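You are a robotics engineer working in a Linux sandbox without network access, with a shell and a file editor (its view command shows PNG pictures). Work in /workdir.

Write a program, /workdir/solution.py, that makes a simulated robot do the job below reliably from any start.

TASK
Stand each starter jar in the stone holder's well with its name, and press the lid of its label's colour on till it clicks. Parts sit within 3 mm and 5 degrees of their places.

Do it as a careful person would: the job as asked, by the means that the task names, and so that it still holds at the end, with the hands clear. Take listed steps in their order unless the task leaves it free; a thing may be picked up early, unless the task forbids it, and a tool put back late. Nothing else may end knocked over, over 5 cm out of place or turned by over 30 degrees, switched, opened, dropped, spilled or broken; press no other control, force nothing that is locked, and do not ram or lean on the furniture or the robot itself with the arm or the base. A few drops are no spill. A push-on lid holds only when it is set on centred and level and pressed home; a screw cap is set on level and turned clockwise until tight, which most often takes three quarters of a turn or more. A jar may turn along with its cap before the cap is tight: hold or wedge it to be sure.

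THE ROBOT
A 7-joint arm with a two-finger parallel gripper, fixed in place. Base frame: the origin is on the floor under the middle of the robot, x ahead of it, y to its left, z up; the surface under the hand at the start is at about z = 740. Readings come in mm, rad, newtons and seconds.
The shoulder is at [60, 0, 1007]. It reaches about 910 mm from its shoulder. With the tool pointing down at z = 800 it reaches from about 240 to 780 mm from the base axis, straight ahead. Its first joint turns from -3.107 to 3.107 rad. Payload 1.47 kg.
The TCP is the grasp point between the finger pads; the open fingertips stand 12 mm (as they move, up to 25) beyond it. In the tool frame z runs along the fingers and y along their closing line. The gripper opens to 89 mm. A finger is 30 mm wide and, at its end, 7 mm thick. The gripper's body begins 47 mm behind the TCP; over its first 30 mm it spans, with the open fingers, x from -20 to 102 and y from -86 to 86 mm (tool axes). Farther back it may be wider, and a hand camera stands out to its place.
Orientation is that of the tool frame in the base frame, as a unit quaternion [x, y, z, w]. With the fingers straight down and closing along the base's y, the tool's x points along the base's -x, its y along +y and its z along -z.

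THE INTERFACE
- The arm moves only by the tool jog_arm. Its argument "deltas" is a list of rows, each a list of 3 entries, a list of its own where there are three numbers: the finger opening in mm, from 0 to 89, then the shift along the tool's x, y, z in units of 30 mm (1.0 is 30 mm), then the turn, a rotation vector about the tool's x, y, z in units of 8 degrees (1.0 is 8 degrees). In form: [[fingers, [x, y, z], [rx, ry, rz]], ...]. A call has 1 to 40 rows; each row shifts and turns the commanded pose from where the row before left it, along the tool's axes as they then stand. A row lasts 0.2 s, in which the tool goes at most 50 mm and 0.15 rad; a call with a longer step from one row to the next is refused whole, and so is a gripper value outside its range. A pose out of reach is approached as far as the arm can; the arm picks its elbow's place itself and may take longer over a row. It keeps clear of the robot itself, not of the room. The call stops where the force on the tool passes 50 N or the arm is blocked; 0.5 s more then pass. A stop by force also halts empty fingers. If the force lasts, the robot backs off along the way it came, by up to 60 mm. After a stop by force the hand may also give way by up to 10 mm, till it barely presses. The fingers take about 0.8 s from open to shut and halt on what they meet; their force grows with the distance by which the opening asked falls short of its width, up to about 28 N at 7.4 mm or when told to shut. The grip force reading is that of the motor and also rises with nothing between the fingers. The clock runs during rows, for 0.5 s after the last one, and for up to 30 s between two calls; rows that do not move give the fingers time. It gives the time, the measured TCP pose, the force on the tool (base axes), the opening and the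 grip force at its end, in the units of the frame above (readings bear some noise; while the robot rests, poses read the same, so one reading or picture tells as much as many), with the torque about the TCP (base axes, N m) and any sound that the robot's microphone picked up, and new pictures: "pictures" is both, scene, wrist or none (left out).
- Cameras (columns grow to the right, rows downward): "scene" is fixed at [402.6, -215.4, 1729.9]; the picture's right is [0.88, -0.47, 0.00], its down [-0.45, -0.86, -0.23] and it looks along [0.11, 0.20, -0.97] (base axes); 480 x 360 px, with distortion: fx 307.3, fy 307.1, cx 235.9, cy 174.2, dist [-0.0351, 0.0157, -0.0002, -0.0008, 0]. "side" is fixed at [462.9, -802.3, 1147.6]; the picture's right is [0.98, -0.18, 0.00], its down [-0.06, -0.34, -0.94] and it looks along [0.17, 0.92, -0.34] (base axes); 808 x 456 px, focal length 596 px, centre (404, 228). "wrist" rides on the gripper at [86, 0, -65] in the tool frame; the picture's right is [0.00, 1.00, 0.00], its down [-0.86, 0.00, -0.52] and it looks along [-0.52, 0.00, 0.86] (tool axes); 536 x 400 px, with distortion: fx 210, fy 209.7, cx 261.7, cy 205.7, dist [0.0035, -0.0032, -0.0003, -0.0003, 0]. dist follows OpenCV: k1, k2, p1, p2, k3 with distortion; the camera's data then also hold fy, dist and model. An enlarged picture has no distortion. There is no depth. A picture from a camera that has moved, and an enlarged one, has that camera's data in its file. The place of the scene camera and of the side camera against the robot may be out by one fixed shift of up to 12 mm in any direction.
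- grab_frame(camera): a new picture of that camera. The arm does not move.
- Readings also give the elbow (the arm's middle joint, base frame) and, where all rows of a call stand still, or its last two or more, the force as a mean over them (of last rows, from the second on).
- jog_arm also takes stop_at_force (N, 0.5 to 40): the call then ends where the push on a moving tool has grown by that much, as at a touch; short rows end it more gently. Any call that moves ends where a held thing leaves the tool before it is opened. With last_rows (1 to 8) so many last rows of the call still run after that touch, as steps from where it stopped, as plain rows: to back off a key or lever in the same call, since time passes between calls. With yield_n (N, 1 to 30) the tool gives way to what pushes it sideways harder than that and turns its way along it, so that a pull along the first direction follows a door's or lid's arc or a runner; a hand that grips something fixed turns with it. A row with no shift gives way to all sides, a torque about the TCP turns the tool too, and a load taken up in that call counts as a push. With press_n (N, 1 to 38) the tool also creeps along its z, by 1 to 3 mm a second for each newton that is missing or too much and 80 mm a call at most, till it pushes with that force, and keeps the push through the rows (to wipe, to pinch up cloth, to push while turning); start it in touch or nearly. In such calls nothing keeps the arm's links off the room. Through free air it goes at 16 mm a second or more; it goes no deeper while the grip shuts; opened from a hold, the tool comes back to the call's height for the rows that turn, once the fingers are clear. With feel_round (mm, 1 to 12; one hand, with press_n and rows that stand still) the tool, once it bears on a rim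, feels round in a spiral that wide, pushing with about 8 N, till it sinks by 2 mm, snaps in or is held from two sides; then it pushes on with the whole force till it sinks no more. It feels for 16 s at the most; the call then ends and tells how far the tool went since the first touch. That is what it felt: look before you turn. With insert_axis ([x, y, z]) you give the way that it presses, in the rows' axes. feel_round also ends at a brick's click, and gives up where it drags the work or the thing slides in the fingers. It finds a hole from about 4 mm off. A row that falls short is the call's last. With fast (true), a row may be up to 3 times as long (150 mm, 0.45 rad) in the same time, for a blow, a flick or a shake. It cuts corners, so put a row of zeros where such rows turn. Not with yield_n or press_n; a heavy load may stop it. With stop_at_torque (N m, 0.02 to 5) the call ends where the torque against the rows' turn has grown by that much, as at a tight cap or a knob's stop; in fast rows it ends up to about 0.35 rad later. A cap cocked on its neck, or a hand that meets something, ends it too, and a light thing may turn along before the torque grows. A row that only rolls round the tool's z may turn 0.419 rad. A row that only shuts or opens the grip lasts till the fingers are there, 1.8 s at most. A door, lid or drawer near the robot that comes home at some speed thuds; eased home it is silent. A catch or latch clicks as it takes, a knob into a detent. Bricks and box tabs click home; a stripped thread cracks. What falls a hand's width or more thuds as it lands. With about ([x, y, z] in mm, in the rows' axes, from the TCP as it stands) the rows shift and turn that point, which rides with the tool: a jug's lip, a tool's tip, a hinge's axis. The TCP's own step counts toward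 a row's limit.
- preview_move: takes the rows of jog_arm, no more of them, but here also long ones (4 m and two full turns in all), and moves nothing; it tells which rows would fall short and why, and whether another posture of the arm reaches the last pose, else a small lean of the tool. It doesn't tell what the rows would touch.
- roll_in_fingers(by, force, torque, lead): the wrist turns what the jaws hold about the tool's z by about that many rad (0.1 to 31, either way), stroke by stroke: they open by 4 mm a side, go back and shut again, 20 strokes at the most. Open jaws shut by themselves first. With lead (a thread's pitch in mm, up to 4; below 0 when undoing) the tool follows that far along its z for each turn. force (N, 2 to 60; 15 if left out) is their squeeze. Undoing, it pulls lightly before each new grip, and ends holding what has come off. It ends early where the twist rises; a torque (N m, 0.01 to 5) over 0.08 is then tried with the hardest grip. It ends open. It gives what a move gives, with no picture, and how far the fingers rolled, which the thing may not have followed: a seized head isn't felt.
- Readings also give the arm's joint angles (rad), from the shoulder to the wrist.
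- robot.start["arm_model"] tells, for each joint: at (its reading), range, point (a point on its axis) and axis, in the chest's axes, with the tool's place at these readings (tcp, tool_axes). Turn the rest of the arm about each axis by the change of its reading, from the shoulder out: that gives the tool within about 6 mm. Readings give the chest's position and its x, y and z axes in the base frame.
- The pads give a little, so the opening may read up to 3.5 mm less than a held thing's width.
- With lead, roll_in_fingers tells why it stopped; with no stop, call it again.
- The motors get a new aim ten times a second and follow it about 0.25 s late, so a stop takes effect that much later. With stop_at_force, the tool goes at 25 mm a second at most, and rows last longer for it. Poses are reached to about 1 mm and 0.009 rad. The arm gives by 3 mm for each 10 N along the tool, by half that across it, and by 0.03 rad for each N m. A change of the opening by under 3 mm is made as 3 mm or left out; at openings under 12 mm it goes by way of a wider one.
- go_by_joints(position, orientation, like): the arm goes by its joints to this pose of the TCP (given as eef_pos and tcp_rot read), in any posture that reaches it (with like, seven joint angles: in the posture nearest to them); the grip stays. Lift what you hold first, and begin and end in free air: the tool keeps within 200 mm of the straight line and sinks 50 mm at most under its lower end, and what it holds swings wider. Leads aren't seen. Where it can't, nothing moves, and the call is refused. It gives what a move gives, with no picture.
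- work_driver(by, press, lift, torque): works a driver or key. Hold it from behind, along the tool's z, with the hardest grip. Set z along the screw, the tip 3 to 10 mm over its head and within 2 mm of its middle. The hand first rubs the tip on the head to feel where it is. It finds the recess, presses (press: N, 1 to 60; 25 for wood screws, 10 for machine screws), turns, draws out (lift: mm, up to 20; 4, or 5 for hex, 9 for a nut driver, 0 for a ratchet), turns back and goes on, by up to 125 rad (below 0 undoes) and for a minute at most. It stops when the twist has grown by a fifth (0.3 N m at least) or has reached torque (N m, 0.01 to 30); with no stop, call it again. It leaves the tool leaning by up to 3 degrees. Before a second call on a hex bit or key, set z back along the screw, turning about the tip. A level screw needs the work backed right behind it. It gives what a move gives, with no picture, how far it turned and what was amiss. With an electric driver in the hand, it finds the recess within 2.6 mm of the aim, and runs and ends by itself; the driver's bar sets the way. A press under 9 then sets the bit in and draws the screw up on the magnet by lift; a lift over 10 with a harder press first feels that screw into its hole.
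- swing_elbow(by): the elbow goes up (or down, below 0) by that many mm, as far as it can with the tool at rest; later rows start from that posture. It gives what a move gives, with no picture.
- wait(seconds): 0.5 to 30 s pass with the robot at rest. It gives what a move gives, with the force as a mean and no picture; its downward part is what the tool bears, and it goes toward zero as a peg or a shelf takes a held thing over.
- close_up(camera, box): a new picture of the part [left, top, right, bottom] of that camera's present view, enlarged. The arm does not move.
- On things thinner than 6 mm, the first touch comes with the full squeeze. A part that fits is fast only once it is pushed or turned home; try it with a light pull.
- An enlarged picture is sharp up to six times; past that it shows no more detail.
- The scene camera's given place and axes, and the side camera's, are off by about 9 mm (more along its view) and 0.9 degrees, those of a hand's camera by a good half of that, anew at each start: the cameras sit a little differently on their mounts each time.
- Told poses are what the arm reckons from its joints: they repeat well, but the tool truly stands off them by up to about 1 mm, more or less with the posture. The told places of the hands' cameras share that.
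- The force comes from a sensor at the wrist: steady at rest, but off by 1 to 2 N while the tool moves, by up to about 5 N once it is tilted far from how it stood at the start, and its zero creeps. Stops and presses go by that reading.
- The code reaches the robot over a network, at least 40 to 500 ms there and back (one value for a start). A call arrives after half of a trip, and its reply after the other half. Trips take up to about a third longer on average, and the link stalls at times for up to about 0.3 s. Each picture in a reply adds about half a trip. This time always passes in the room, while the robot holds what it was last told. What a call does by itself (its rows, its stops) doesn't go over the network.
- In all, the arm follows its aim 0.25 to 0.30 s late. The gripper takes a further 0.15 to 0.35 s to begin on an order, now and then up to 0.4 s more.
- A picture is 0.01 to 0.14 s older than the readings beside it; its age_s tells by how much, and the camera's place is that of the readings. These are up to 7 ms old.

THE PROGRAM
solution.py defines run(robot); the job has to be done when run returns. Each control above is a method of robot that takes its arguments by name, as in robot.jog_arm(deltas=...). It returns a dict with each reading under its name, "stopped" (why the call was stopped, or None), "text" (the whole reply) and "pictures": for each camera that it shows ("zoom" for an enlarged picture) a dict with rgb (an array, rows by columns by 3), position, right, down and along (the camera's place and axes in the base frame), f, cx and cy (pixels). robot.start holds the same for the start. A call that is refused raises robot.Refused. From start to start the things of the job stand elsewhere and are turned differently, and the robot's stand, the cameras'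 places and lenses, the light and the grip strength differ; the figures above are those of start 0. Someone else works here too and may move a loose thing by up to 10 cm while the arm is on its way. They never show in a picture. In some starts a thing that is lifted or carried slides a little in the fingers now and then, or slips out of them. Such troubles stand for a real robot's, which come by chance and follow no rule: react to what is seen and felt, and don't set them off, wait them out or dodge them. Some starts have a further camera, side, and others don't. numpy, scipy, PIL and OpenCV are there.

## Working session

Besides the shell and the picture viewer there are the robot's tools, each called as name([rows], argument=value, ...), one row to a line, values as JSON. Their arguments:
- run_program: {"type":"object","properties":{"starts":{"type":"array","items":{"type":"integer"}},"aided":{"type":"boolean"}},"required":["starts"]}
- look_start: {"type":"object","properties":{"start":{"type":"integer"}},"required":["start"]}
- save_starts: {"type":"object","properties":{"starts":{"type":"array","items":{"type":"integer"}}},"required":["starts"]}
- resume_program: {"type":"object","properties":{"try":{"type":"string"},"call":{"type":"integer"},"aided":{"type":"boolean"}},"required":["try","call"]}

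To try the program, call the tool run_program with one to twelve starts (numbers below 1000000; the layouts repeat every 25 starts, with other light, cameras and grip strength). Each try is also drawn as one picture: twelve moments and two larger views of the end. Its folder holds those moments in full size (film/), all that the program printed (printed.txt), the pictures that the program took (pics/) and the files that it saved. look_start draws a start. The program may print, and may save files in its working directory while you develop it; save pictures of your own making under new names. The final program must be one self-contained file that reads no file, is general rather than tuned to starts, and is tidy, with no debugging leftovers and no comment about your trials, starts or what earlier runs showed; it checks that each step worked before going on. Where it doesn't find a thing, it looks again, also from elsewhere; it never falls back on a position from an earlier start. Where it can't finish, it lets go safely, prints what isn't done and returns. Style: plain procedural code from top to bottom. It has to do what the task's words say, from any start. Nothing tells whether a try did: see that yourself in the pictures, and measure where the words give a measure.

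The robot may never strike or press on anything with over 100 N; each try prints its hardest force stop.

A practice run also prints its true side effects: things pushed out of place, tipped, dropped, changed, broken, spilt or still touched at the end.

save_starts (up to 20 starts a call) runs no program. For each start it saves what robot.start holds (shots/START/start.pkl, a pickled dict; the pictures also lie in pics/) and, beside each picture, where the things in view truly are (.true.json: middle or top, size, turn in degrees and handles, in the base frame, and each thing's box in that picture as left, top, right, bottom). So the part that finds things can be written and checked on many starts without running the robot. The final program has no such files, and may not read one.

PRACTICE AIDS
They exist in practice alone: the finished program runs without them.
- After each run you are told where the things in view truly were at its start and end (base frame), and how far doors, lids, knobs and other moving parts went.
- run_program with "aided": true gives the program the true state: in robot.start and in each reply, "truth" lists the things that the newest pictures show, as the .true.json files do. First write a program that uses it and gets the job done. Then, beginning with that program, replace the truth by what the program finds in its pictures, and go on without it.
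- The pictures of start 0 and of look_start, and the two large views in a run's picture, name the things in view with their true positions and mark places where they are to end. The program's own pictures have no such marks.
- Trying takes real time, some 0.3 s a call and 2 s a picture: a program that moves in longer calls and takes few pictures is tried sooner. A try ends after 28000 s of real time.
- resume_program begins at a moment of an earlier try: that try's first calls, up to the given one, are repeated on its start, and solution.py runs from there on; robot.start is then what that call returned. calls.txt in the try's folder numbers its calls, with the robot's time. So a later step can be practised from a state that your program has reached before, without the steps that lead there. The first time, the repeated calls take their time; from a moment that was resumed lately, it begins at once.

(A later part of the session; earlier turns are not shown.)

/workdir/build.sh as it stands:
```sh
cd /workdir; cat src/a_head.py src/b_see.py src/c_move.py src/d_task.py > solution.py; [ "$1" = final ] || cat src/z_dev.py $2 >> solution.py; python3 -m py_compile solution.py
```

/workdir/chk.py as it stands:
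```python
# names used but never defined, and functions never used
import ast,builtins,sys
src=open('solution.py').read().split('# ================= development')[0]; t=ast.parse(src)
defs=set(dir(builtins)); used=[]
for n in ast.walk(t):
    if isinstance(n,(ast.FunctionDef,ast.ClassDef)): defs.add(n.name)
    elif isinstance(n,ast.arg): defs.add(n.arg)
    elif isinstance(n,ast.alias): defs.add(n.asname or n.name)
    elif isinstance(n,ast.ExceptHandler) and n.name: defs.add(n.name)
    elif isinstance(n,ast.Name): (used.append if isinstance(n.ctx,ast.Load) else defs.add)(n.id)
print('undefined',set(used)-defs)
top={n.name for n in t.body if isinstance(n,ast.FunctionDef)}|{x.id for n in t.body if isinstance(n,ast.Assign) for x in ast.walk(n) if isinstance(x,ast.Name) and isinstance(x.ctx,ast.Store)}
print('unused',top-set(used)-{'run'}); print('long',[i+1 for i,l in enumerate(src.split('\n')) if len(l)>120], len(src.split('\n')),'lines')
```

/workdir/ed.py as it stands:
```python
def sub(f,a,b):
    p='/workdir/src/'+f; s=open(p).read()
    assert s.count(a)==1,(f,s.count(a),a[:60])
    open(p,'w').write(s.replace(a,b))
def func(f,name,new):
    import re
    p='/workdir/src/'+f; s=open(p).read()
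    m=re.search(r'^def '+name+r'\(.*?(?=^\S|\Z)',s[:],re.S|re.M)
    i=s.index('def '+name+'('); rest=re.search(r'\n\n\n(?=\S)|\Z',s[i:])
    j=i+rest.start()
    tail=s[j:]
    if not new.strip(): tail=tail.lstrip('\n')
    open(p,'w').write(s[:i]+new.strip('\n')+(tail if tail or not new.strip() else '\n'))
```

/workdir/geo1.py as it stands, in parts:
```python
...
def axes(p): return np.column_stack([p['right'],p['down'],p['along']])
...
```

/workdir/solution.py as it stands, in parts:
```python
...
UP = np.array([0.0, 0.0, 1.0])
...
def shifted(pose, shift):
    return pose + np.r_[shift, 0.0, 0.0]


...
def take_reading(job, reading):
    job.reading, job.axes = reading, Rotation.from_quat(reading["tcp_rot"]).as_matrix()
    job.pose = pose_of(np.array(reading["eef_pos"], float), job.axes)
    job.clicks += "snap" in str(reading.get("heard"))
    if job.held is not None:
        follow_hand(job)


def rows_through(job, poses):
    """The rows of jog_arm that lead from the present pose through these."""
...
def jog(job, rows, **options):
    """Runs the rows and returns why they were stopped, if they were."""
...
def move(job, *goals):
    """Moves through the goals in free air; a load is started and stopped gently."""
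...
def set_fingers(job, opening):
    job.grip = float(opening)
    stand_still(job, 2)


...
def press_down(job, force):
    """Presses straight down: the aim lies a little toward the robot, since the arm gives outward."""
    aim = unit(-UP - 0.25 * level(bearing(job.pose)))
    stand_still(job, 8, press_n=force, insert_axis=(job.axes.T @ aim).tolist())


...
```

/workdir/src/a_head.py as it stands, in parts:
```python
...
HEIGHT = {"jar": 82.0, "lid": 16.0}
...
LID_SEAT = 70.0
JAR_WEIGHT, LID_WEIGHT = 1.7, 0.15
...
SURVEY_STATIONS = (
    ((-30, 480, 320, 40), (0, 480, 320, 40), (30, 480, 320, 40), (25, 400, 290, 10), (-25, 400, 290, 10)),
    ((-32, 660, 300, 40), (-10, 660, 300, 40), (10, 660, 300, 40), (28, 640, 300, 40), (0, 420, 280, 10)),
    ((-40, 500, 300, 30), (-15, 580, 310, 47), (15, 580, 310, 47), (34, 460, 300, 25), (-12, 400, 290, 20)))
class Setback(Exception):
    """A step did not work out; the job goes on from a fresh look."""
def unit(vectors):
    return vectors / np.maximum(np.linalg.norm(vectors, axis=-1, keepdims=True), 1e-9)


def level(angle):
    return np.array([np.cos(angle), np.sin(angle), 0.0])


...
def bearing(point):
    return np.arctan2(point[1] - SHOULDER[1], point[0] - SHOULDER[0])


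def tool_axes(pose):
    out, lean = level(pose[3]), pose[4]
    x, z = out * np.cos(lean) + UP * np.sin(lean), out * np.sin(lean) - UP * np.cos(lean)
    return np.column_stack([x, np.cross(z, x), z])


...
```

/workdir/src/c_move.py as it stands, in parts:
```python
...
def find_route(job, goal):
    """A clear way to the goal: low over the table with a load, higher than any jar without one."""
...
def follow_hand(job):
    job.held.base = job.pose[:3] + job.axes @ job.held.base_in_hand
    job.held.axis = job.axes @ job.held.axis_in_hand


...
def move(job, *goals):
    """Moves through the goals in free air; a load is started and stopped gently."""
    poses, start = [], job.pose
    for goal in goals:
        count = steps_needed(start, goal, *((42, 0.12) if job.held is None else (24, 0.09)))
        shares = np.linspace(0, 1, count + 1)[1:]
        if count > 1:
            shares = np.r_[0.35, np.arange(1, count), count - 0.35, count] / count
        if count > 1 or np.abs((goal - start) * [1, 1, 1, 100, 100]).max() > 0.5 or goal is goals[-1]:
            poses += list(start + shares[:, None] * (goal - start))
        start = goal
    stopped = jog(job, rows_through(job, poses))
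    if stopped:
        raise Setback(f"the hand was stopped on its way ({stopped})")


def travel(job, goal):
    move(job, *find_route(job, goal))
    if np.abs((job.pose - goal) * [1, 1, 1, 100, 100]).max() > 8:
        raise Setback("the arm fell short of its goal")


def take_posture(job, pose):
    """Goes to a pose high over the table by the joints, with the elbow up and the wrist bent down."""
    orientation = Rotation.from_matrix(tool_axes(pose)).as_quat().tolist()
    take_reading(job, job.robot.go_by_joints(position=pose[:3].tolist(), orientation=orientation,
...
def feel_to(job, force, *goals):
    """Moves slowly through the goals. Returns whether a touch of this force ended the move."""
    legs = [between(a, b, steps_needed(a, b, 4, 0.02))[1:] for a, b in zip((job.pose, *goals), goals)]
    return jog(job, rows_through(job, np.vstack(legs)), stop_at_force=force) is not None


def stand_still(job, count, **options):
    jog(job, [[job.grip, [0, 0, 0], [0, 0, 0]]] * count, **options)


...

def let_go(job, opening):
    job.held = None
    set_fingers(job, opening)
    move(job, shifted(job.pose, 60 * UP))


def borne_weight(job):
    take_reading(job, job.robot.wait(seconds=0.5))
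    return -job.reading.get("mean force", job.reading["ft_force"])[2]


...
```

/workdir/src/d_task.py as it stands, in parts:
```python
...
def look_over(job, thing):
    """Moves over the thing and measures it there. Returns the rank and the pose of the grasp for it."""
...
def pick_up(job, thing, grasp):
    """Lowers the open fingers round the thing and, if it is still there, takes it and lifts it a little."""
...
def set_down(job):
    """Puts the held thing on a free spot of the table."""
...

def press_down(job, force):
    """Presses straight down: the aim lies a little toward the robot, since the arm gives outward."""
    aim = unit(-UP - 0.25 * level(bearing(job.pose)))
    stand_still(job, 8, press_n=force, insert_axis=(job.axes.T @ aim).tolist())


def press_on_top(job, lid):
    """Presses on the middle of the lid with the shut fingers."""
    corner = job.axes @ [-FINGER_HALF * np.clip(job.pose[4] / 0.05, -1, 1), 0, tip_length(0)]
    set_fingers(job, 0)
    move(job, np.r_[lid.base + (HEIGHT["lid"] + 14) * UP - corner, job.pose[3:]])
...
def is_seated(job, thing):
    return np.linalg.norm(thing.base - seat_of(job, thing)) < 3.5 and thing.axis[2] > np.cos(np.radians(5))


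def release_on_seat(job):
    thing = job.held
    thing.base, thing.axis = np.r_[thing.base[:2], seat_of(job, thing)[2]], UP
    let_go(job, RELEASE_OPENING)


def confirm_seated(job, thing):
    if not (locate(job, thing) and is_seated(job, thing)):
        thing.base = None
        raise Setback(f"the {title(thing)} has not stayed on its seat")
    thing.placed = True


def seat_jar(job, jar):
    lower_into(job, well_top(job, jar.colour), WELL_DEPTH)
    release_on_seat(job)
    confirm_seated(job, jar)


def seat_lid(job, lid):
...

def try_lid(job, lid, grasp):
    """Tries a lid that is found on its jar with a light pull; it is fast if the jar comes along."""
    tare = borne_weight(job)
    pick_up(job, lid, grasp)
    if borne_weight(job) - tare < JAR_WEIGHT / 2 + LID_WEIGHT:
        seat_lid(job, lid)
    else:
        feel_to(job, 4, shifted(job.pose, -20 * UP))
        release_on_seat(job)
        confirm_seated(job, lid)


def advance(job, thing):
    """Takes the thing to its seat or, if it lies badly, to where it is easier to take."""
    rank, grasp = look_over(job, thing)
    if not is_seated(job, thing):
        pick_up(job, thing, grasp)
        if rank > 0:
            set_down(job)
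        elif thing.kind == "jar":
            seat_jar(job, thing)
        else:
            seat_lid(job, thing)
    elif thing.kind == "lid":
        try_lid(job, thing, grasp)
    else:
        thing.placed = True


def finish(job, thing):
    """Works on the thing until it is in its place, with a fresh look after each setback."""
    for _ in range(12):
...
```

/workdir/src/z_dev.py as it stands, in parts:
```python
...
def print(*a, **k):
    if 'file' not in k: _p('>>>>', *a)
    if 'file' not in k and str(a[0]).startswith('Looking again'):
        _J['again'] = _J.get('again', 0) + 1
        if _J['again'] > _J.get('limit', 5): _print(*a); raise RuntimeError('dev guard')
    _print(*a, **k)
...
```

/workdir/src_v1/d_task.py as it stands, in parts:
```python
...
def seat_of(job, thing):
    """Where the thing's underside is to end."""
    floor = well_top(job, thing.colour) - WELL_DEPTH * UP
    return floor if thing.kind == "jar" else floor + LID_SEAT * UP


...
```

View /workdir/pics/a.png

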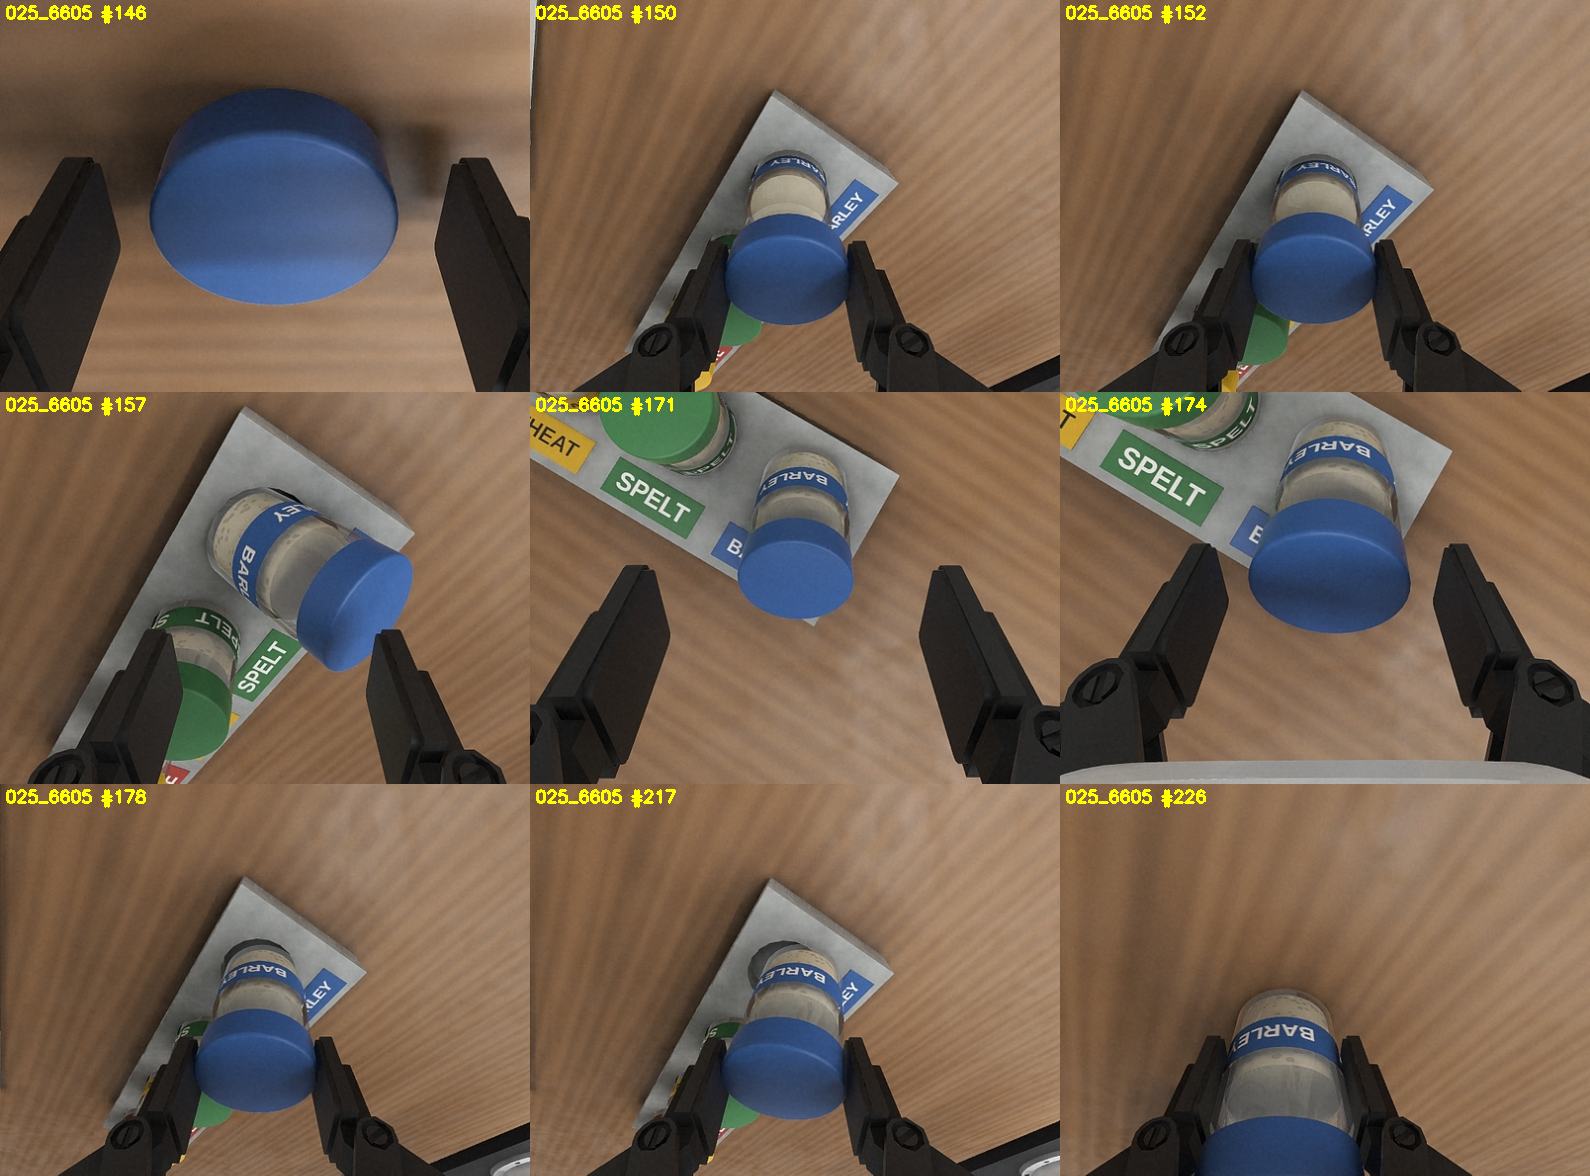

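```bash
cd /workdir && cat > x_peek.py <<'E'
def run(robot):
    print(robot.start["text"][:1500])
    r = robot.grab_frame(camera="wrist")
    for t in r.get("truth") or []:
        if "blue" in t["name"] or "barley" in t["name"]: print(t)
    robot.close_up(camera="side", box=[300, 100, 660, 400])
E
cp x_peek.py solution.py
```

```text
(no output)
```

resume_program(try="025_start6605", call=153, aided=true)

```text
start 6605: the program ran to its end; ended at 261 s after 2 calls; force stops 0; side effects: st barley lid is still touched; picture: runs/026_start6605/film.png
truly, at the start (base frame, mm): jar holder middle [680.0, 50.0, 756.0], turned -90.0 degrees; rye starter jar middle [539.0, -163.0, 781.0], turned -48.0 degrees; wheat starter jar middle [650.0, -330.0, 781.0], turned -152.0 degrees; spelt starter jar middle [434.0, 323.0, 781.0], turned 90.0 degrees; barley starter jar middle [554.0, 437.0, 781.0], turned 113.0 degrees; red lid middle [556.0, 84.0, 748.0], turned 32.0 degrees; yellow lid middle [724.0, 317.0, 748.0], turned -4.0 degrees; green lid middle [792.0, 71.0, 748.0], turned 84.0 degrees; blue lid middle [494.0, -22.0, 748.0], turned -138.0 degrees
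truly, at the end (base frame, mm): jar holder middle [680.0, 50.0, 756.0], turned -90.0 degrees; rye starter jar middle [692.0, 173.0, 793.0], turned -14.0 degrees; wheat starter jar middle [692.0, 90.0, 793.0], turned -75.0 degrees; spelt starter jar middle [692.0, 8.0, 793.0], turned 99.0 degrees; barley starter jar middle [691.0, -73.0, 793.0], turned 15.0 degrees; red lid middle [692.0, 173.0, 830.0], turned 46.0 degrees; yellow lid middle [692.0, 90.0, 830.0], turned 27.0 degrees; green lid middle [692.0, 8.0, 830.0], turned 119.0 degrees; blue lid middle [691.0, -73.0, 831.0], turned 168.0 degrees; leaflet middle [969.0, 63.0, 873.0], turned -87.0 degrees
t: 260.8
eef_pos: [691.0, -72.4, 846.7]
tcp_rot: [0.88, -0.475, 0.005, 0.004]
ft_force: [0.1, 0.8, 1.1]
ft_torque: [-0.07, 0.06, 0.0]
opening: 54.7
grasp_force: 27.8
joint angles: [-0.086, 0.675, -0.033, 1.435, 0.012, 1.026, 0.871]
elbow: [283.0, -21.0, 1203.1]
joints allow a turn about the tool's z of: [2.443, -4.363]
chest position: [0.1, -0.2, 1007.0]
chest axes: [[1.0, 0.0, 0.0], [0.0, 1.0, 0.0], [0.0, 0.0, 1.0]]
stopped in row 6: the force on the tool changed by as much as was asked; the commanded pose now lies on the row's line, as far along as the tool got
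{'name': 'barley starter jar', 'centre': [691.0, -73.0, 793.0], 'size': [54.0, 54.0, 82.0], 'yaw': 15.0, 'tilt': 0, 'foot_top_z': [752.0, 834.0]}
{'name': 'blue lid', 'centre': [691.0, -73.0, 831.0], 'size': [55.0, 55.0, 16.0], 'yaw': 168.0, 'tilt': 0, 'foot_top_z': [823.0, 840.0]}
```

resume_program(try="025_start6605", call=154, aided=true)

```text
start 6605: the program ran to its end; ended at 263 s after 2 calls; force stops 0; side effects: st barley lid is still touched; picture: runs/027_start6605/film.png
truly, at the start (base frame, mm): jar holder middle [680.0, 50.0, 756.0], turned -90.0 degrees; rye starter jar middle [539.0, -163.0, 781.0], turned -48.0 degrees; wheat starter jar middle [650.0, -330.0, 781.0], turned -152.0 degrees; spelt starter jar middle [434.0, 323.0, 781.0], turned 90.0 degrees; barley starter jar middle [554.0, 437.0, 781.0], turned 113.0 degrees; red lid middle [556.0, 84.0, 748.0], turned 32.0 degrees; yellow lid middle [724.0, 317.0, 748.0], turned -4.0 degrees; green lid middle [792.0, 71.0, 748.0], turned 84.0 degrees; blue lid middle [494.0, -22.0, 748.0], turned -138.0 degrees
truly, at the end (base frame, mm): jar holder middle [680.0, 50.0, 756.0], turned -90.0 degrees; rye starter jar middle [692.0, 173.0, 793.0], turned -14.0 degrees; wheat starter jar middle [692.0, 90.0, 793.0], turned -75.0 degrees; spelt starter jar middle [692.0, 8.0, 793.0], turned 99.0 degrees; barley starter jar middle [691.0, -73.0, 793.0], turned 15.0 degrees; red lid middle [692.0, 173.0, 830.0], turned 46.0 degrees; yellow lid middle [692.0, 90.0, 830.0], turned 27.0 degrees; green lid middle [692.0, 8.0, 830.0], turned 119.0 degrees; blue lid middle [691.0, -73.0, 830.0], turned 168.0 degrees; leaflet middle [969.0, 63.0, 873.0], turned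 -87.0 degrees
t: 263.1
eef_pos: [690.6, -72.3, 838.9]
tcp_rot: [0.88, -0.475, 0.016, -0.001]
ft_force: [1.2, 1.0, 21.1]
mean force: [0.15, 1.16, 16.24]
ft_torque: [-0.08, 0.08, 0.01]
opening: 54.7
grasp_force: 27.7
joint angles: [-0.084, 0.667, -0.035, 1.482, 0.012, 0.963, 0.871]
elbow: [281.0, -19.9, 1205.0]
joints allow a turn about the tool's z of: [2.618, -4.363]
chest position: [-0.3, -0.1, 1007.0]
chest axes: [[1.0, 0.0, 0.0004], [0.0, 1.0, -0.0001], [-0.0004, 0.0001, 1.0]]
heard: snap
{'name': 'barley starter jar', 'centre': [691.0, -73.0, 793.0], 'size': [54.0, 54.0, 82.0], 'yaw': 15.0, 'tilt': 0, 'foot_top_z': [752.0, 834.0]}
{'name': 'blue lid', 'centre': [691.0, -73.0, 830.0], 'size': [55.0, 55.0, 16.0], 'yaw': 168.0, 'tilt': 0, 'foot_top_z': [822.0, 838.0]}
```

resume_program(try="025_start6605", call=155, aided=true)

```text
start 6605: the program ran to its end; ended at 266 s after 2 calls; force stops 0; side effects: none; picture: runs/028_start6605/film.png
truly, at the start (base frame, mm): jar holder middle [680.0, 50.0, 756.0], turned -90.0 degrees; rye starter jar middle [539.0, -163.0, 781.0], turned -48.0 degrees; wheat starter jar middle [650.0, -330.0, 781.0], turned -152.0 degrees; spelt starter jar middle [434.0, 323.0, 781.0], turned 90.0 degrees; barley starter jar middle [554.0, 437.0, 781.0], turned 113.0 degrees; red lid middle [556.0, 84.0, 748.0], turned 32.0 degrees; yellow lid middle [724.0, 317.0, 748.0], turned -4.0 degrees; green lid middle [792.0, 71.0, 748.0], turned 84.0 degrees; blue lid middle [494.0, -22.0, 748.0], turned -138.0 degrees
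truly, at the end (base frame, mm): jar holder middle [680.0, 50.0, 756.0], turned -90.0 degrees; rye starter jar middle [692.0, 173.0, 793.0], turned -14.0 degrees; wheat starter jar middle [692.0, 90.0, 793.0], turned -75.0 degrees; spelt starter jar middle [692.0, 8.0, 793.0], turned 99.0 degrees; barley starter jar middle [691.0, -73.0, 793.0], turned 15.0 degrees; red lid middle [692.0, 173.0, 830.0], turned 46.0 degrees; yellow lid middle [692.0, 90.0, 830.0], turned 27.0 degrees; green lid middle [692.0, 8.0, 830.0], turned 119.0 degrees; blue lid middle [691.0, -73.0, 830.0], turned 168.0 degrees; leaflet middle [969.0, 63.0, 873.0], turned -87.0 degrees
t: 265.3
eef_pos: [690.5, -72.2, 839.0]
tcp_rot: [0.88, -0.475, 0.016, 0.0]
ft_force: [0.3, 0.5, 0.5]
mean force: [0.39, 0.53, 0.62]
ft_torque: [-0.08, 0.06, 0.0]
opening: 63.7
grasp_force: 0.1
joint angles: [-0.082, 0.665, -0.037, 1.484, 0.014, 0.963, 0.871]
elbow: [281.0, -19.9, 1205.0]
joints allow a turn about the tool's z of: [2.443, -4.363]
chest position: [0.1, -0.2, 1007.0]
chest axes: [[1.0, 0.0, 0.0], [0.0, 1.0, 0.0], [0.0, 0.0, 1.0]]
{'name': 'barley starter jar', 'centre': [691.0, -73.0, 793.0], 'size': [54.0, 54.0, 82.0], 'yaw': 15.0, 'tilt': 0, 'foot_top_z': [752.0, 834.0]}
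{'name': 'blue lid', 'centre': [691.0, -73.0, 830.0], 'size': [55.0, 55.0, 16.0], 'yaw': 168.0, 'tilt': 0, 'foot_top_z': [822.0, 838.0]}
```

resume_program(try="025_start6605", call=156, aided=true)

```text
start 6605: the program ran to its end; ended at 267 s after 2 calls; force stops 0; side effects: none; picture: runs/029_start6605/film.png
truly, at the start (base frame, mm): jar holder middle [680.0, 50.0, 756.0], turned -90.0 degrees; rye starter jar middle [539.0, -163.0, 781.0], turned -48.0 degrees; wheat starter jar middle [650.0, -330.0, 781.0], turned -152.0 degrees; spelt starter jar middle [434.0, 323.0, 781.0], turned 90.0 degrees; barley starter jar middle [554.0, 437.0, 781.0], turned 113.0 degrees; red lid middle [556.0, 84.0, 748.0], turned 32.0 degrees; yellow lid middle [724.0, 317.0, 748.0], turned -4.0 degrees; green lid middle [792.0, 71.0, 748.0], turned 84.0 degrees; blue lid middle [494.0, -22.0, 748.0], turned -138.0 degrees
truly, at the end (base frame, mm): jar holder middle [680.0, 50.0, 756.0], turned -90.0 degrees; rye starter jar middle [692.0, 173.0, 793.0], turned -14.0 degrees; wheat starter jar middle [692.0, 90.0, 793.0], turned -75.0 degrees; spelt starter jar middle [692.0, 8.0, 793.0], turned 99.0 degrees; barley starter jar middle [677.0, -80.0, 800.0], turned 8.0 degrees; red lid middle [692.0, 173.0, 830.0], turned 46.0 degrees; yellow lid middle [692.0, 90.0, 830.0], turned 27.0 degrees; green lid middle [692.0, 8.0, 830.0], turned 119.0 degrees; blue lid middle [656.0, -91.0, 829.0], turned 157.0 degrees; leaflet middle [969.0, 63.0, 873.0], turned -87.0 degrees
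t: 266.8
eef_pos: [685.2, -72.7, 881.4]
tcp_rot: [0.88, -0.475, 0.003, 0.009]
ft_force: [0.4, 0.7, 0.5]
ft_torque: [-0.1, 0.06, 0.0]
opening: 63.7
grasp_force: 0.0
joint angles: [-0.077, 0.623, -0.044, 1.417, 0.007, 1.103, 0.873]
elbow: [273.0, -19.0, 1214.1]
joints allow a turn about the tool's z of: [2.443, -4.363]
chest position: [0.1, -0.2, 1007.0]
chest axes: [[1.0, 0.0, 0.0], [0.0, 1.0, 0.0], [0.0, 0.0, 1.0]]
{'name': 'barley starter jar', 'centre': [677.0, -80.0, 800.0], 'size': [54.0, 54.0, 82.0], 'yaw': 8.0, 'tilt': 40, 'foot_top_z': [748.0, 853.0]}
{'name': 'blue lid', 'centre': [656.0, -91.0, 829.0], 'size': [55.0, 55.0, 16.0], 'yaw': 157.0, 'tilt': 40, 'foot_top_z': [797.0, 860.0]}
```

```bash
cd /workdir && python3 - <<'E'
import glob,re,numpy as np
np.set_printoptions(precision=1,suppress=True)
out=[]
for f in sorted(glob.glob('runs/02[3]*/dev.txt')+glob.glob('runs/01[123]*/dev.txt')):
    L=[l for l in open(f) if l.startswith('#')]
    for i,l in enumerate(L):
        if 'pres25' in l:
            P=[np.array(eval(re.search(r' p(\[.*?\])',x).group(1))) for x in L[i-1:i+3]]
            F=re.search(r' F(\[.*?\])',l).group(1); T=[float(re.search(r' t([\d.]+)',x).group(1)) for x in L[i-1:i+3]]
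            out.append((np.linalg.norm(P[3]-P[2]-[0,0,60]),f[5:17],l.split()[0],P[1]-P[0],P[2]-P[1],P[3]-P[2],F,np.diff(T)))
out.sort(key=lambda o:-o[0])
print(len(out))
for o in out[:14]+out[-4:]: print('%.1f'%o[0],*o[1:])
E
```

```text
144
24.0 023_start25/ #148 [-0.5 -0.4 -1.8] [-0.8  0.4 -0.1] [-4.3  0.6 36.4] [-1.85, -0.6, 18.72] [2.4 2.3 1.6]
23.5 023_start35/ #215 [-0.6  0.2 -2.2] [ 0.3  0.  -0.8] [-5.2  0.6 37.1] [-2.22, 1.11, 18.33] [2.3 2.1 1.5]
23.3 013_start21/ #124 [-0.3  0.6 -3.2] [ 0.3 -0.5 -0.6] [-4.9  1.3 37.3] [-1.92, 0.98, 17.43] [2.3 2.2 1.5]
23.1 023_start27/ #122 [-0.5  0.3 -1.7] [ 0.3 -0.1  0.1] [-5.  -0.2 37.4] [-3.6, 0.37, 19.23] [2.4 2.9 1.5]
23.1 023_start33/ #97 [-0.2 -0.2 -2.6] [ 0.3  0.  -1.1] [-5.1 -0.7 37.5] [-1.79, -0.42, 17.97] [2.2 1.8 1.5]
22.7 023_start35/ #179 [-0.1  0.4 -3.3] [ 0.2  0.1 -0.3] [-5.5 -0.6 38. ] [-0.74, 0.38, 17.54] [2.3 1.9 1.5]
22.7 023_start26/ #104 [-0.7  0.5 -1.7] [0.5 0.  0.1] [-4.5 -0.3 37.8] [-1.96, -0.46, 19.22] [2.6 2.6 1.7]
22.5 013_start18/ #214 [-0.5 -0.2 -1.9] [-1.   0.3  0.1] [-3.7  0.6 37.8] [-2.53, 0.62, 19.09] [2.4 2.4 1.6]
22.5 023_start25/ #116 [-0.6 -0.4 -1.7] [-0.3 -0.2  0.3] [-4.7  0.5 38. ] [-1.61, -1.21, 19.08] [2.4 2.6 1.5]
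22.4 013_start20/ #161 [-0.2  0.2 -2. ] [ 0.4 -0.3 -0.2] [-4.9  0.4 38.1] [-2.81, 0.9, 18.89] [2.2 1.8 1.4]
22.2 023_start36/ #161 [-0.7  0.2 -2.1] [ 0.3 -0.2 -0.4] [-5.2  1.1 38.4] [-1.73, 1.42, 18.88] [2.4 2.2 1.5]
21.9 023_start30/ #125 [-0.6  0.  -1.8] [ 0.6  0.4 -0.4] [-4.8 -1.4 38.7] [-1.65, -0.83, 18.91] [2.2 2.1 1.4]
21.8 023_start33/ #136 [ 0.2 -0.2 -1.7] [ 0.4 -0.3 -0.9] [-5.2  1.3 38.9] [-2.95, -0.49, 19.3] [2.2 1.8 1.4]
21.7 023_start36/ #108 [-0.7  0.  -2.7] [ 0.  -0.1 -0.8] [-4.3  0.2 38.7] [-1.98, -0.49, 18.41] [2.4 2.  1.5]
11.5 012_start18/ #111 [ 3.2 -0.7 -9.8] [-0.1  0.   0.4] [-2.5  0.9 48.8] [-4.47, 1.13, 16.66] [2.3 2.6 1.6]
11.5 012_start14/ #210 [ 2.   0.2 -6.4] [-0.5  0.2  0.1] [-0.9 -0.9 48.6] [-7.28, 0.13, 19.42] [2.3 2.2 1.5]
11.1 012_start14/ #168 [ 3.6  0.4 -9.7] [-0.7 -0.1  0.4] [-2.1 -0.2 49.1] [-5.01, 0.22, 17.49] [2.2 2.3 1.4]
9.4 012_start14/ #150 [ 1.5 -0.1 -4.2] [0.6 0.  0.1] [-3.  -0.2 51.1] [-6.77, -1.0, 20.87] [2.2 1.9 1.4]
```

```bash
cd /workdir && sh build.sh final && cp solution.py x_base.py && cat > x_exp.py <<'E'

def run(robot):
    job = SimpleNamespace(robot=robot, grip=0.0, held=None, clicks=0)
    take_reading(job, robot.start)
    def show(s): print(s, job.reading['t'], job.reading['eef_pos'], job.reading['ft_force'], job.reading['opening'], job.reading.get('heard'), job.reading['stopped'], [l for l in job.reading['text'].split('\n') if 'press' in l or 'command' in l])
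    show('start')
    press_down(job, 25); show('press')
    if MODE == 1:
        press_down(job, 2); show('ease')
    set_fingers(job, 80); show('open')
    for k in range(3):
        jog(job, rows_through(job, [shifted(job.pose, 1.0 * UP)])); show('up1')
    move(job, shifted(job.pose, 60 * UP)); show('up60')
E
(cat x_base.py x_exp.py; echo "MODE = 0") > solution.py
```

```text
(no output)
```

resume_program(try="025_start6605", call=153)

```text
start 6605: the program ran to its end; ended at 270 s after 6 calls; force stops 0; side effects: none; picture: runs/030_start6605/film.png
truly, at the start (base frame, mm): jar holder middle [680.0, 50.0, 756.0], turned -90.0 degrees; rye starter jar middle [539.0, -163.0, 781.0], turned -48.0 degrees; wheat starter jar middle [650.0, -330.0, 781.0], turned -152.0 degrees; spelt starter jar middle [434.0, 323.0, 781.0], turned 90.0 degrees; barley starter jar middle [554.0, 437.0, 781.0], turned 113.0 degrees; red lid middle [556.0, 84.0, 748.0], turned 32.0 degrees; yellow lid middle [724.0, 317.0, 748.0], turned -4.0 degrees; green lid middle [792.0, 71.0, 748.0], turned 84.0 degrees; blue lid middle [494.0, -22.0, 748.0], turned -138.0 degrees
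truly, at the end (base frame, mm): jar holder middle [680.0, 50.0, 756.0], turned -90.0 degrees; rye starter jar middle [692.0, 173.0, 793.0], turned -14.0 degrees; wheat starter jar middle [692.0, 90.0, 793.0], turned -75.0 degrees; spelt starter jar middle [692.0, 8.0, 793.0], turned 99.0 degrees; barley starter jar middle [691.0, -73.0, 793.0], turned 15.0 degrees; red lid middle [692.0, 173.0, 830.0], turned 46.0 degrees; yellow lid middle [692.0, 90.0, 830.0], turned 27.0 degrees; green lid middle [692.0, 8.0, 830.0], turned 119.0 degrees; blue lid middle [691.0, -73.0, 830.0], turned 168.0 degrees; leaflet middle [969.0, 63.0, 873.0], turned -87.0 degrees
start 260.8 [691.0, -72.4, 846.7] [0.1, 0.8, 1.1] 54.7 None stopped in row 6: the force on the tool changed by as much as was asked; the commanded pose now lies on the row's line, as far along as the tool got ["stopped in row 6: the force on the tool changed by as much as was asked; the commanded pose now lies on the row's line, as far along as the tool got"]
press 263.1 [690.7, -72.1, 839.0] [1.2, 1.0, 21.1] 54.7 snap None []
open 265.5 [690.6, -72.1, 839.1] [0.4, 0.4, 0.5] 79.5 None None []
up1 266.5 [683.7, -71.8, 821.3] [0.2, 0.9, 0.0] 79.5 None None []
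up1 267.4 [684.0, -71.5, 823.2] [0.7, 0.5, 0.4] 79.5 None None []
up1 268.2 [684.0, -71.6, 824.2] [0.6, 0.4, 0.2] 79.5 None None []
up60 269.7 [683.6, -71.6, 883.8] [0.5, 0.3, 0.8] 79.5 None None []
```

```bash
cd /workdir && (cat x_base.py x_exp.py; echo "MODE = 1") > solution.py
```

```text
(no output)
```

resume_program(try="025_start6605", call=153)

```text
start 6605: the program ran to its end; ended at 271 s after 7 calls; force stops 0; side effects: none; picture: runs/031_start6605/film.png
truly, at the start (base frame, mm): jar holder middle [680.0, 50.0, 756.0], turned -90.0 degrees; rye starter jar middle [539.0, -163.0, 781.0], turned -48.0 degrees; wheat starter jar middle [650.0, -330.0, 781.0], turned -152.0 degrees; spelt starter jar middle [434.0, 323.0, 781.0], turned 90.0 degrees; barley starter jar middle [554.0, 437.0, 781.0], turned 113.0 degrees; red lid middle [556.0, 84.0, 748.0], turned 32.0 degrees; yellow lid middle [724.0, 317.0, 748.0], turned -4.0 degrees; green lid middle [792.0, 71.0, 748.0], turned 84.0 degrees; blue lid middle [494.0, -22.0, 748.0], turned -138.0 degrees
truly, at the end (base frame, mm): jar holder middle [680.0, 50.0, 756.0], turned -90.0 degrees; rye starter jar middle [692.0, 173.0, 793.0], turned -14.0 degrees; wheat starter jar middle [692.0, 90.0, 793.0], turned -75.0 degrees; spelt starter jar middle [692.0, 8.0, 793.0], turned 99.0 degrees; barley starter jar middle [691.0, -73.0, 793.0], turned 15.0 degrees; red lid middle [692.0, 173.0, 830.0], turned 46.0 degrees; yellow lid middle [692.0, 90.0, 830.0], turned 27.0 degrees; green lid middle [692.0, 8.0, 830.0], turned 119.0 degrees; blue lid middle [691.0, -73.0, 830.0], turned 168.0 degrees; leaflet middle [969.0, 63.0, 873.0], turned -87.0 degrees
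start 260.8 [691.0, -72.4, 846.7] [0.1, 0.8, 1.1] 54.7 None stopped in row 6: the force on the tool changed by as much as was asked; the commanded pose now lies on the row's line, as far along as the tool got ["stopped in row 6: the force on the tool changed by as much as was asked; the commanded pose now lies on the row's line, as far along as the tool got"]
press 263.1 [690.7, -72.1, 839.0] [1.2, 1.0, 21.1] 54.7 snap None []
ease 265.3 [690.8, -72.1, 839.1] [3.6, 1.0, 1.6] 54.7 None None []
open 266.9 [688.8, -72.9, 837.1] [0.6, 0.4, 0.5] 79.5 None None []
up1 267.7 [688.9, -72.8, 838.3] [0.7, 0.6, 0.3] 79.5 None None []
up1 268.6 [689.0, -72.8, 839.6] [0.6, 0.7, 0.4] 79.5 None None []
up1 269.4 [689.0, -72.4, 840.5] [0.6, 0.5, 0.4] 79.5 None None []
up60 270.8 [688.7, -72.4, 901.3] [0.9, 0.5, 0.5] 79.5 None None []
```

```bash
cd /workdir && PYTHONPATH=. python3 - <<'E'
from ed import *
func('d_task.py','press_down','''
def press_down(job, force):
    """Presses straight down, then eases off, so that the hand won't dive when it is free again.

    The aim lies a little toward the robot, since the arm gives outward.
    """
    aim = unit(-UP - 0.25 * level(bearing(job.pose)))
    for push in (force, 2):
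        stand_still(job, 8, press_n=push, insert_axis=(job.axes.T @ aim).tolist())
''')
func('c_move.py','let_go','''
def let_go(job, opening):
    job.held, above = None, shifted(job.pose, 60 * UP)
    set_fingers(job, opening)
    move(job, above)
''')
func('c_move.py','travel','''
def travel(job, goal):
    """Goes to the goal by a clear way. If the arm falls short, its aim is taken back to where it is."""
    move(job, *find_route(job, goal))
    if np.abs((job.pose - goal) * [1, 1, 1, 100, 100]).max() > 8:
        reached, job.pose, job.axes = job.pose, goal, tool_axes(goal)
        move(job, reached)
        raise Setback("the arm fell short of its goal")
''')
sub('c_move.py','''    """Moves through the goals in free air; a load is started and stopped gently."""''',
'''    """Moves through the goals in free air; a load is moved gently, and after a setback by feel."""''')
sub('c_move.py','''    stopped = jog(job, rows_through(job, poses))
    if stopped:
        raise Setback(f"the hand was stopped on its way ({stopped})")''','''    guard = {"stop_at_force": 12} if job.in_doubt and job.held is not None else {}
    stopped = jog(job, rows_through(job, poses), **guard)
    if stopped:
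        raise Setback(f"the hand was stopped on its way ({stopped})")''')
func('d_task.py','try_lid','''
def try_lid(job, lid, grasp):
    """Takes a lid that may be on its jar. It is fast if the jar comes along, which then goes back into its well."""
    seated, tare = is_seated(job, lid), borne_weight(job)
    pick_up(job, lid, grasp)
    if borne_weight(job) - tare < JAR_WEIGHT / 2 + LID_WEIGHT:
        return
    if seated:
        feel_to(job, 4, shifted(job.pose, -20 * UP))
        release_on_seat(job)
    else:
        job.held = jar = job.things["jar", lid.colour]
        jar.base_in_hand, jar.axis_in_hand = lid.base_in_hand - LID_SEAT * lid.axis_in_hand, lid.axis_in_hand
        follow_hand(job)
        jar.placed, lid.base = False, None
        seat_jar(job, jar)
        lid.base, lid.axis = seat_of(job, lid), UP
    confirm_seated(job, lid)
''')
func('d_task.py','advance','''
def advance(job, thing):
    """Takes the thing to its seat or, if it lies badly, to where it is easier to take."""
    rank, grasp = look_over(job, thing)
    if thing.kind == "lid" and thing.base[2] > job.table + HEIGHT["lid"] + 5:
        try_lid(job, thing, grasp)
    elif is_seated(job, thing):
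        thing.placed = True
    else:
        pick_up(job, thing, grasp)
    if thing.placed:
        return
    if rank > 0:
        set_down(job)
    elif thing.kind == "jar":
        seat_jar(job, thing)
    else:
        seat_lid(job, thing)
''')
E
cat > x_pair.py <<'E'
# dev test: resumed with everything done but the blue lid
_J['limit'] = 6
_finish = finish
def finish(job, thing):
    if not _J.get('done'):
        _J['done'] = True
        _survey_stations = SURVEY_STATIONS
        for t in job.things.values():
            if (t.kind, t.colour) != ('lid', 'blue'): t.placed = True
        job.things['lid', 'blue'].setbacks = 1
        move(job, shifted(job.pose, 120 * UP))
        return
    _finish(job, thing)
E
sh build.sh dev x_pair.py; python3 chk.py
```

```text
undefined set()
unused set()
long [] 1475 lines
```

resume_program(try="025_start6605", call=156, aided=true)

```text
start 6605: the program crashed; ended at 267 s after 0 calls; force stops 0; side effects: none; picture: runs/032_start6605/film.png
truly, at the start (base frame, mm): jar holder middle [680.0, 50.0, 756.0], turned -90.0 degrees; rye starter jar middle [539.0, -163.0, 781.0], turned -48.0 degrees; wheat starter jar middle [650.0, -330.0, 781.0], turned -152.0 degrees; spelt starter jar middle [434.0, 323.0, 781.0], turned 90.0 degrees; barley starter jar middle [554.0, 437.0, 781.0], turned 113.0 degrees; red lid middle [556.0, 84.0, 748.0], turned 32.0 degrees; yellow lid middle [724.0, 317.0, 748.0], turned -4.0 degrees; green lid middle [792.0, 71.0, 748.0], turned 84.0 degrees; blue lid middle [494.0, -22.0, 748.0], turned -138.0 degrees
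truly, at the end (base frame, mm): jar holder middle [680.0, 50.0, 756.0], turned -90.0 degrees; rye starter jar middle [692.0, 173.0, 793.0], turned -14.0 degrees; wheat starter jar middle [692.0, 90.0, 793.0], turned -75.0 degrees; spelt starter jar middle [692.0, 8.0, 793.0], turned 99.0 degrees; barley starter jar middle [677.0, -80.0, 800.0], turned 8.0 degrees; red lid middle [692.0, 173.0, 830.0], turned 46.0 degrees; yellow lid middle [692.0, 90.0, 830.0], turned 27.0 degrees; green lid middle [692.0, 8.0, 830.0], turned 119.0 degrees; blue lid middle [656.0, -91.0, 829.0], turned 157.0 degrees; leaflet middle [969.0, 63.0, 873.0], turned -87.0 degrees
Traceback (most recent call last):
  File "solution.py", line 1553, in run
    try: _run(_J['r'])
         ~~~~^^^^^^^^^
  File "solution.py", line 1446, in run
    job = SimpleNamespace(robot=robot, lens=robot.start["pictures"]["wrist"], mount=np.zeros(6), gains=np.ones(3),
                                            ~~~~~~~~~~~~~~~~~~~~~~~^^^^^^^^^
KeyError: 'wrist'
```

```bash
cd /workdir && cat >> x_pair.py <<'E'
_run2 = run
def run(robot):
    robot.start['pictures'] = robot.grab_frame(camera='wrist')['pictures']
    _run2(robot)
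E
sh build.sh dev x_pair.py
```

```text
(no output)
```

resume_program(try="025_start6605", call=156, aided=true)

```text
start 6605: the program ran to its end; ended at 333 s after 40 calls; force stops 0; side effects: none; picture: runs/033_start6605/film.png
truly, at the start (base frame, mm): jar holder middle [680.0, 50.0, 756.0], turned -90.0 degrees; rye starter jar middle [539.0, -163.0, 781.0], turned -48.0 degrees; wheat starter jar middle [650.0, -330.0, 781.0], turned -152.0 degrees; spelt starter jar middle [434.0, 323.0, 781.0], turned 90.0 degrees; barley starter jar middle [554.0, 437.0, 781.0], turned 113.0 degrees; red lid middle [556.0, 84.0, 748.0], turned 32.0 degrees; yellow lid middle [724.0, 317.0, 748.0], turned -4.0 degrees; green lid middle [792.0, 71.0, 748.0], turned 84.0 degrees; blue lid middle [494.0, -22.0, 748.0], turned -138.0 degrees
truly, at the end (base frame, mm): jar holder middle [680.0, 50.0, 756.0], turned -90.0 degrees; rye starter jar middle [692.0, 173.0, 793.0], turned -14.0 degrees; wheat starter jar middle [692.0, 90.0, 793.0], turned -75.0 degrees; spelt starter jar middle [692.0, 8.0, 793.0], turned 99.0 degrees; barley starter jar middle [691.0, -73.0, 793.0], turned -74.0 degrees; red lid middle [692.0, 173.0, 830.0], turned 46.0 degrees; yellow lid middle [692.0, 90.0, 830.0], turned 27.0 degrees; green lid middle [692.0, 8.0, 830.0], turned 119.0 degrees; blue lid middle [691.0, -73.0, 830.0], turned 79.0 degrees
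All jars stand in their wells with their lids on.
```

```bash
cd /workdir && grep -v "find_route\|spot_leaf" runs/033_start6605/dev.txt | cut -c1-200 | tail -42; cat > x_resume.py <<'E'
_J['limit'] = 6
_run2 = run
def run(robot):
    robot.start['pictures'] = robot.grab_frame(camera='wrist')['pictures']
    robot.start.update(robot.jog_arm(deltas=[[64, [0, 0, -1], [0, 0, 0]]] * 4) | {'pictures': robot.start['pictures']})
    _run2(robot)
E
sh build.sh dev x_resume.py
```

```text
#13 t286.1 jog11 p[689.0, -14.6, 954.1] F[0.1, 0.3, 0.3] w88.8 q[-0.   0.6 -0.   1.3  0.   1.3  1.4] 
#15 t290.1 jog16 p[652.6, 46.3, 925.3] F[0.4, 0.3, 0.1] w88.8 q[-0.1  0.2  0.2  2.1 -0.1  0.4  0.1] 
#17 t294.1 jog16 p[678.4, 111.7, 954.7] F[0.5, 0.4, 0.7] w88.8 q[-0.1  0.6  0.5  1.3 -0.3  1.3 -1.2] 
   calibrate 0.56 [ 2.9  0.3 -3.8  6.8  7.9 -3. ] [680.   48.8 770.4 -89.9] g[ 99.6  99.2 101.5] 
   spot_jars yellow[647.3  77.7 770.4]err[-44.7 -12.3  18.4] tt0 green[692.1   7.8 750.4]err[ 0.1 -0.2 -1.6] tt0 
   spot_lid blue 0.64 [ 691.3 -164.5  738.4] err[ 35.3 -73.5 -82.6] tt40 
   spot_fallen blue lid 0.97 [660.4 -90.  820.3] [-32.4 -18.4  43.5] err[-0.1 -1.5 -2.6] tt40 
   choose_grasp blue lid rank0 [646.5 -97.8 839.   29.6  40. ] 78.0 
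#19 t302.1 jog13 p[647.3, -97.4, 919.4] F[0.4, -0.3, -0.4] w77.6 q[-0.8  0.3  0.6  2.1  0.8  0.4 -1.5] 
   #20 meas blue lid True [98 94] base[660.4 -89.5 821. ] hand[-50.3  -1.4  85.6] ax[-32.9 -15.9  44.1] d52.00 err[-0.2 -0.8 -1.9] tt40
   locate True 
#21 t303.3 wai0 p[647.5, -97.0, 919.3] F[0.44, -0.35, -0.44] w77.6 q[-0.8  0.3  0.6  2.1  0.8  0.4 -1.5] 
   borne_weight 0.44 
#22 t304.1 jog1 p[646.6, -97.6, 919.4] F[0.7, -0.5, -0.3] w77.6 q[-0.8  0.3  0.6  2.1  0.8  0.4 -1.5] 
#23 t308.8 jog20 stop5 p[647.3, -97.7, 839.6] F[0.6, -0.6, -0.2] w77.6 q[-0.9  0.5  0.7  2.1  0.9  0.2 -1.7] 
   #24 meas blue lid True [100  97] base[660.4 -89.6 821. ] hand[ 0.9 -1.2 24.5] ax[-32.8 -15.7  44.3] d52.00 err[-0.2 -0.8 -1.8] tt40
#25 t311.2 jog2 p[646.9, -97.4, 839.9] F[-0.61, 0.23, 0.39] w55.2 q[-0.9  0.5  0.7  2.1  0.9  0.3 -1.7] 
   !! #26 TRUTH barley starter jar [677.0, -81.0, 800.0] -> [677.0, -82.0, 809.0] tilt 40
#26 t312.0 jog1 p[646.3, -98.2, 849.2] F[0.6, -0.3, -2.3] w55.2 q[-0.8  0.5  0.7  2.1  0.9  0.3 -1.6] 
   pick_up  
#27 t313.1 wai0 p[646.5, -97.7, 849.2] F[0.55, -0.24, -2.21] w55.2 q[-0.8  0.5  0.7  2.1  0.9  0.3 -1.6] 
   borne_weight 2.21 
   .. #28 TRUTH blue lid [656.0, -92.0, 838.0] -> [693.0, -74.0, 867.0] tilt 2
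#28 t320.6 jog33 p[692.5, -73.3, 883.0] F[0.6, 0.4, -1.7] w55.2 q[ 0.   0.7 -0.2  1.4  0.1  1.1  0.8] 
   #29 meas barley jar True [ 16 100 100] base[692.1 -76.9 787.9] hand[ 1.1  1.1 95.2] ax[-0.2  0.7 57.3] d52.00 err[-0.1 -1.4 -2.1] tt2
   measure_holder [-0.8 -0.1  0.1  0. ] 0.8+0.7 
   !! #30 TRUTH blue lid [693.0, -74.0, 868.0] -> [692.0, -71.0, 855.0] tilt 2
#30 t321.6 jog1 p[691.2, -70.2, 870.6] F[0.4, 0.7, -1.5] w55.2 q[ 0.1  0.7 -0.2  1.4  0.1  1.1  0.8] 
   #31 meas barley jar True [ 18 100 100] base[691.  -73.9 775.3] hand[ 1.1  1.2 95. ] ax[-0.2  0.7 57.3] d52.00 err[-0.2 -1.4 -1.7] tt2
   line_up [ 0.2 -0.  -0. ] 
   !! #32 TRUTH blue lid [692.0, -71.0, 855.0] -> [692.0, -72.0, 831.0] tilt 1
#32 t324.2 jog9 stop4 p[691.4, -71.0, 846.2] F[1.2, 0.3, -1.6] w55.2 q[ 0.   0.7 -0.2  1.4  0.2  1.   0.8] stopped in row 9: TOUCH
#33 t325.6 jog2 p[691.4, -71.0, 846.2] F[0.38, 0.69, 0.12] w64.0 q[ 0.   0.7 -0.2  1.4  0.2  1.   0.8] 
#34 t327.1 jog4 p[691.6, -70.8, 906.2] F[0.1, 0.6, 0.0] w64.0 q[ 0.1  0.6 -0.2  1.4  0.1  1.2  0.8] 
   #35 meas barley jar True [11 94 97] base[690.7 -73.9 750.4] hand[ -0.4   1.7 155.2] ax[-0.  -0.  57.3] d50.39 err[-0.3 -0.9 -1.6] tt0
   locate True 
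   #36 meas blue lid True [ 96 100] base[690.9 -73.8 821.2] hand[ 0.4  1.8 84.9] ax[ 0.3 -0.1 57.3] d52.00 err[-0.1 -0.8 -0.8] tt0
   locate True 
#37 t330.6 jog12 p[656.3, 47.1, 954.3] F[0.8, 0.1, 0.2] w88.8 q[ 0.1  0.2 -0.   2.   0.   0.5 -0. ] 
   check_work 8 
#39 t333.2 jog9 p[480.8, 0.0, 1078.4] F[0.3, 0.3, 0.3] w88.8 q[ 0.1 -0.3 -0.1  2.1 -0.   1.2  0. ] 
>>>> All jars stand in their wells with their lids on.
```

resume_program(try="025_start6605", call=156, aided=true)

```text
start 6605: the program ran to its end; ended at 563 s after 185 calls; force stops 0; side effects: none; picture: runs/034_start6605/film.png
truly, at the start (base frame, mm): jar holder middle [680.0, 50.0, 756.0], turned -90.0 degrees; rye starter jar middle [539.0, -163.0, 781.0], turned -48.0 degrees; wheat starter jar middle [650.0, -330.0, 781.0], turned -152.0 degrees; spelt starter jar middle [434.0, 323.0, 781.0], turned 90.0 degrees; barley starter jar middle [554.0, 437.0, 781.0], turned 113.0 degrees; red lid middle [556.0, 84.0, 748.0], turned 32.0 degrees; yellow lid middle [724.0, 317.0, 748.0], turned -4.0 degrees; green lid middle [792.0, 71.0, 748.0], turned 84.0 degrees; blue lid middle [494.0, -22.0, 748.0], turned -138.0 degrees
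truly, at the end (base frame, mm): jar holder middle [680.0, 50.0, 756.0], turned -90.0 degrees; rye starter jar middle [693.0, 173.0, 793.0], turned -14.0 degrees; wheat starter jar middle [692.0, 90.0, 793.0], turned -75.0 degrees; spelt starter jar middle [692.0, 8.0, 793.0], turned 99.0 degrees; barley starter jar middle [692.0, -73.0, 793.0], turned -24.0 degrees; red lid middle [693.0, 173.0, 830.0], turned 46.0 degrees; yellow lid middle [692.0, 90.0, 830.0], turned 27.0 degrees; green lid middle [692.0, 8.0, 830.0], turned 119.0 degrees; blue lid middle [692.0, -73.0, 830.0], turned 129.0 degrees
Looking again: the rye jar is not where it was.
Looking again: the barley jar is not where it was.
Looking again: the blue lid is not where it was.
All jars stand in their wells with their lids on.
```

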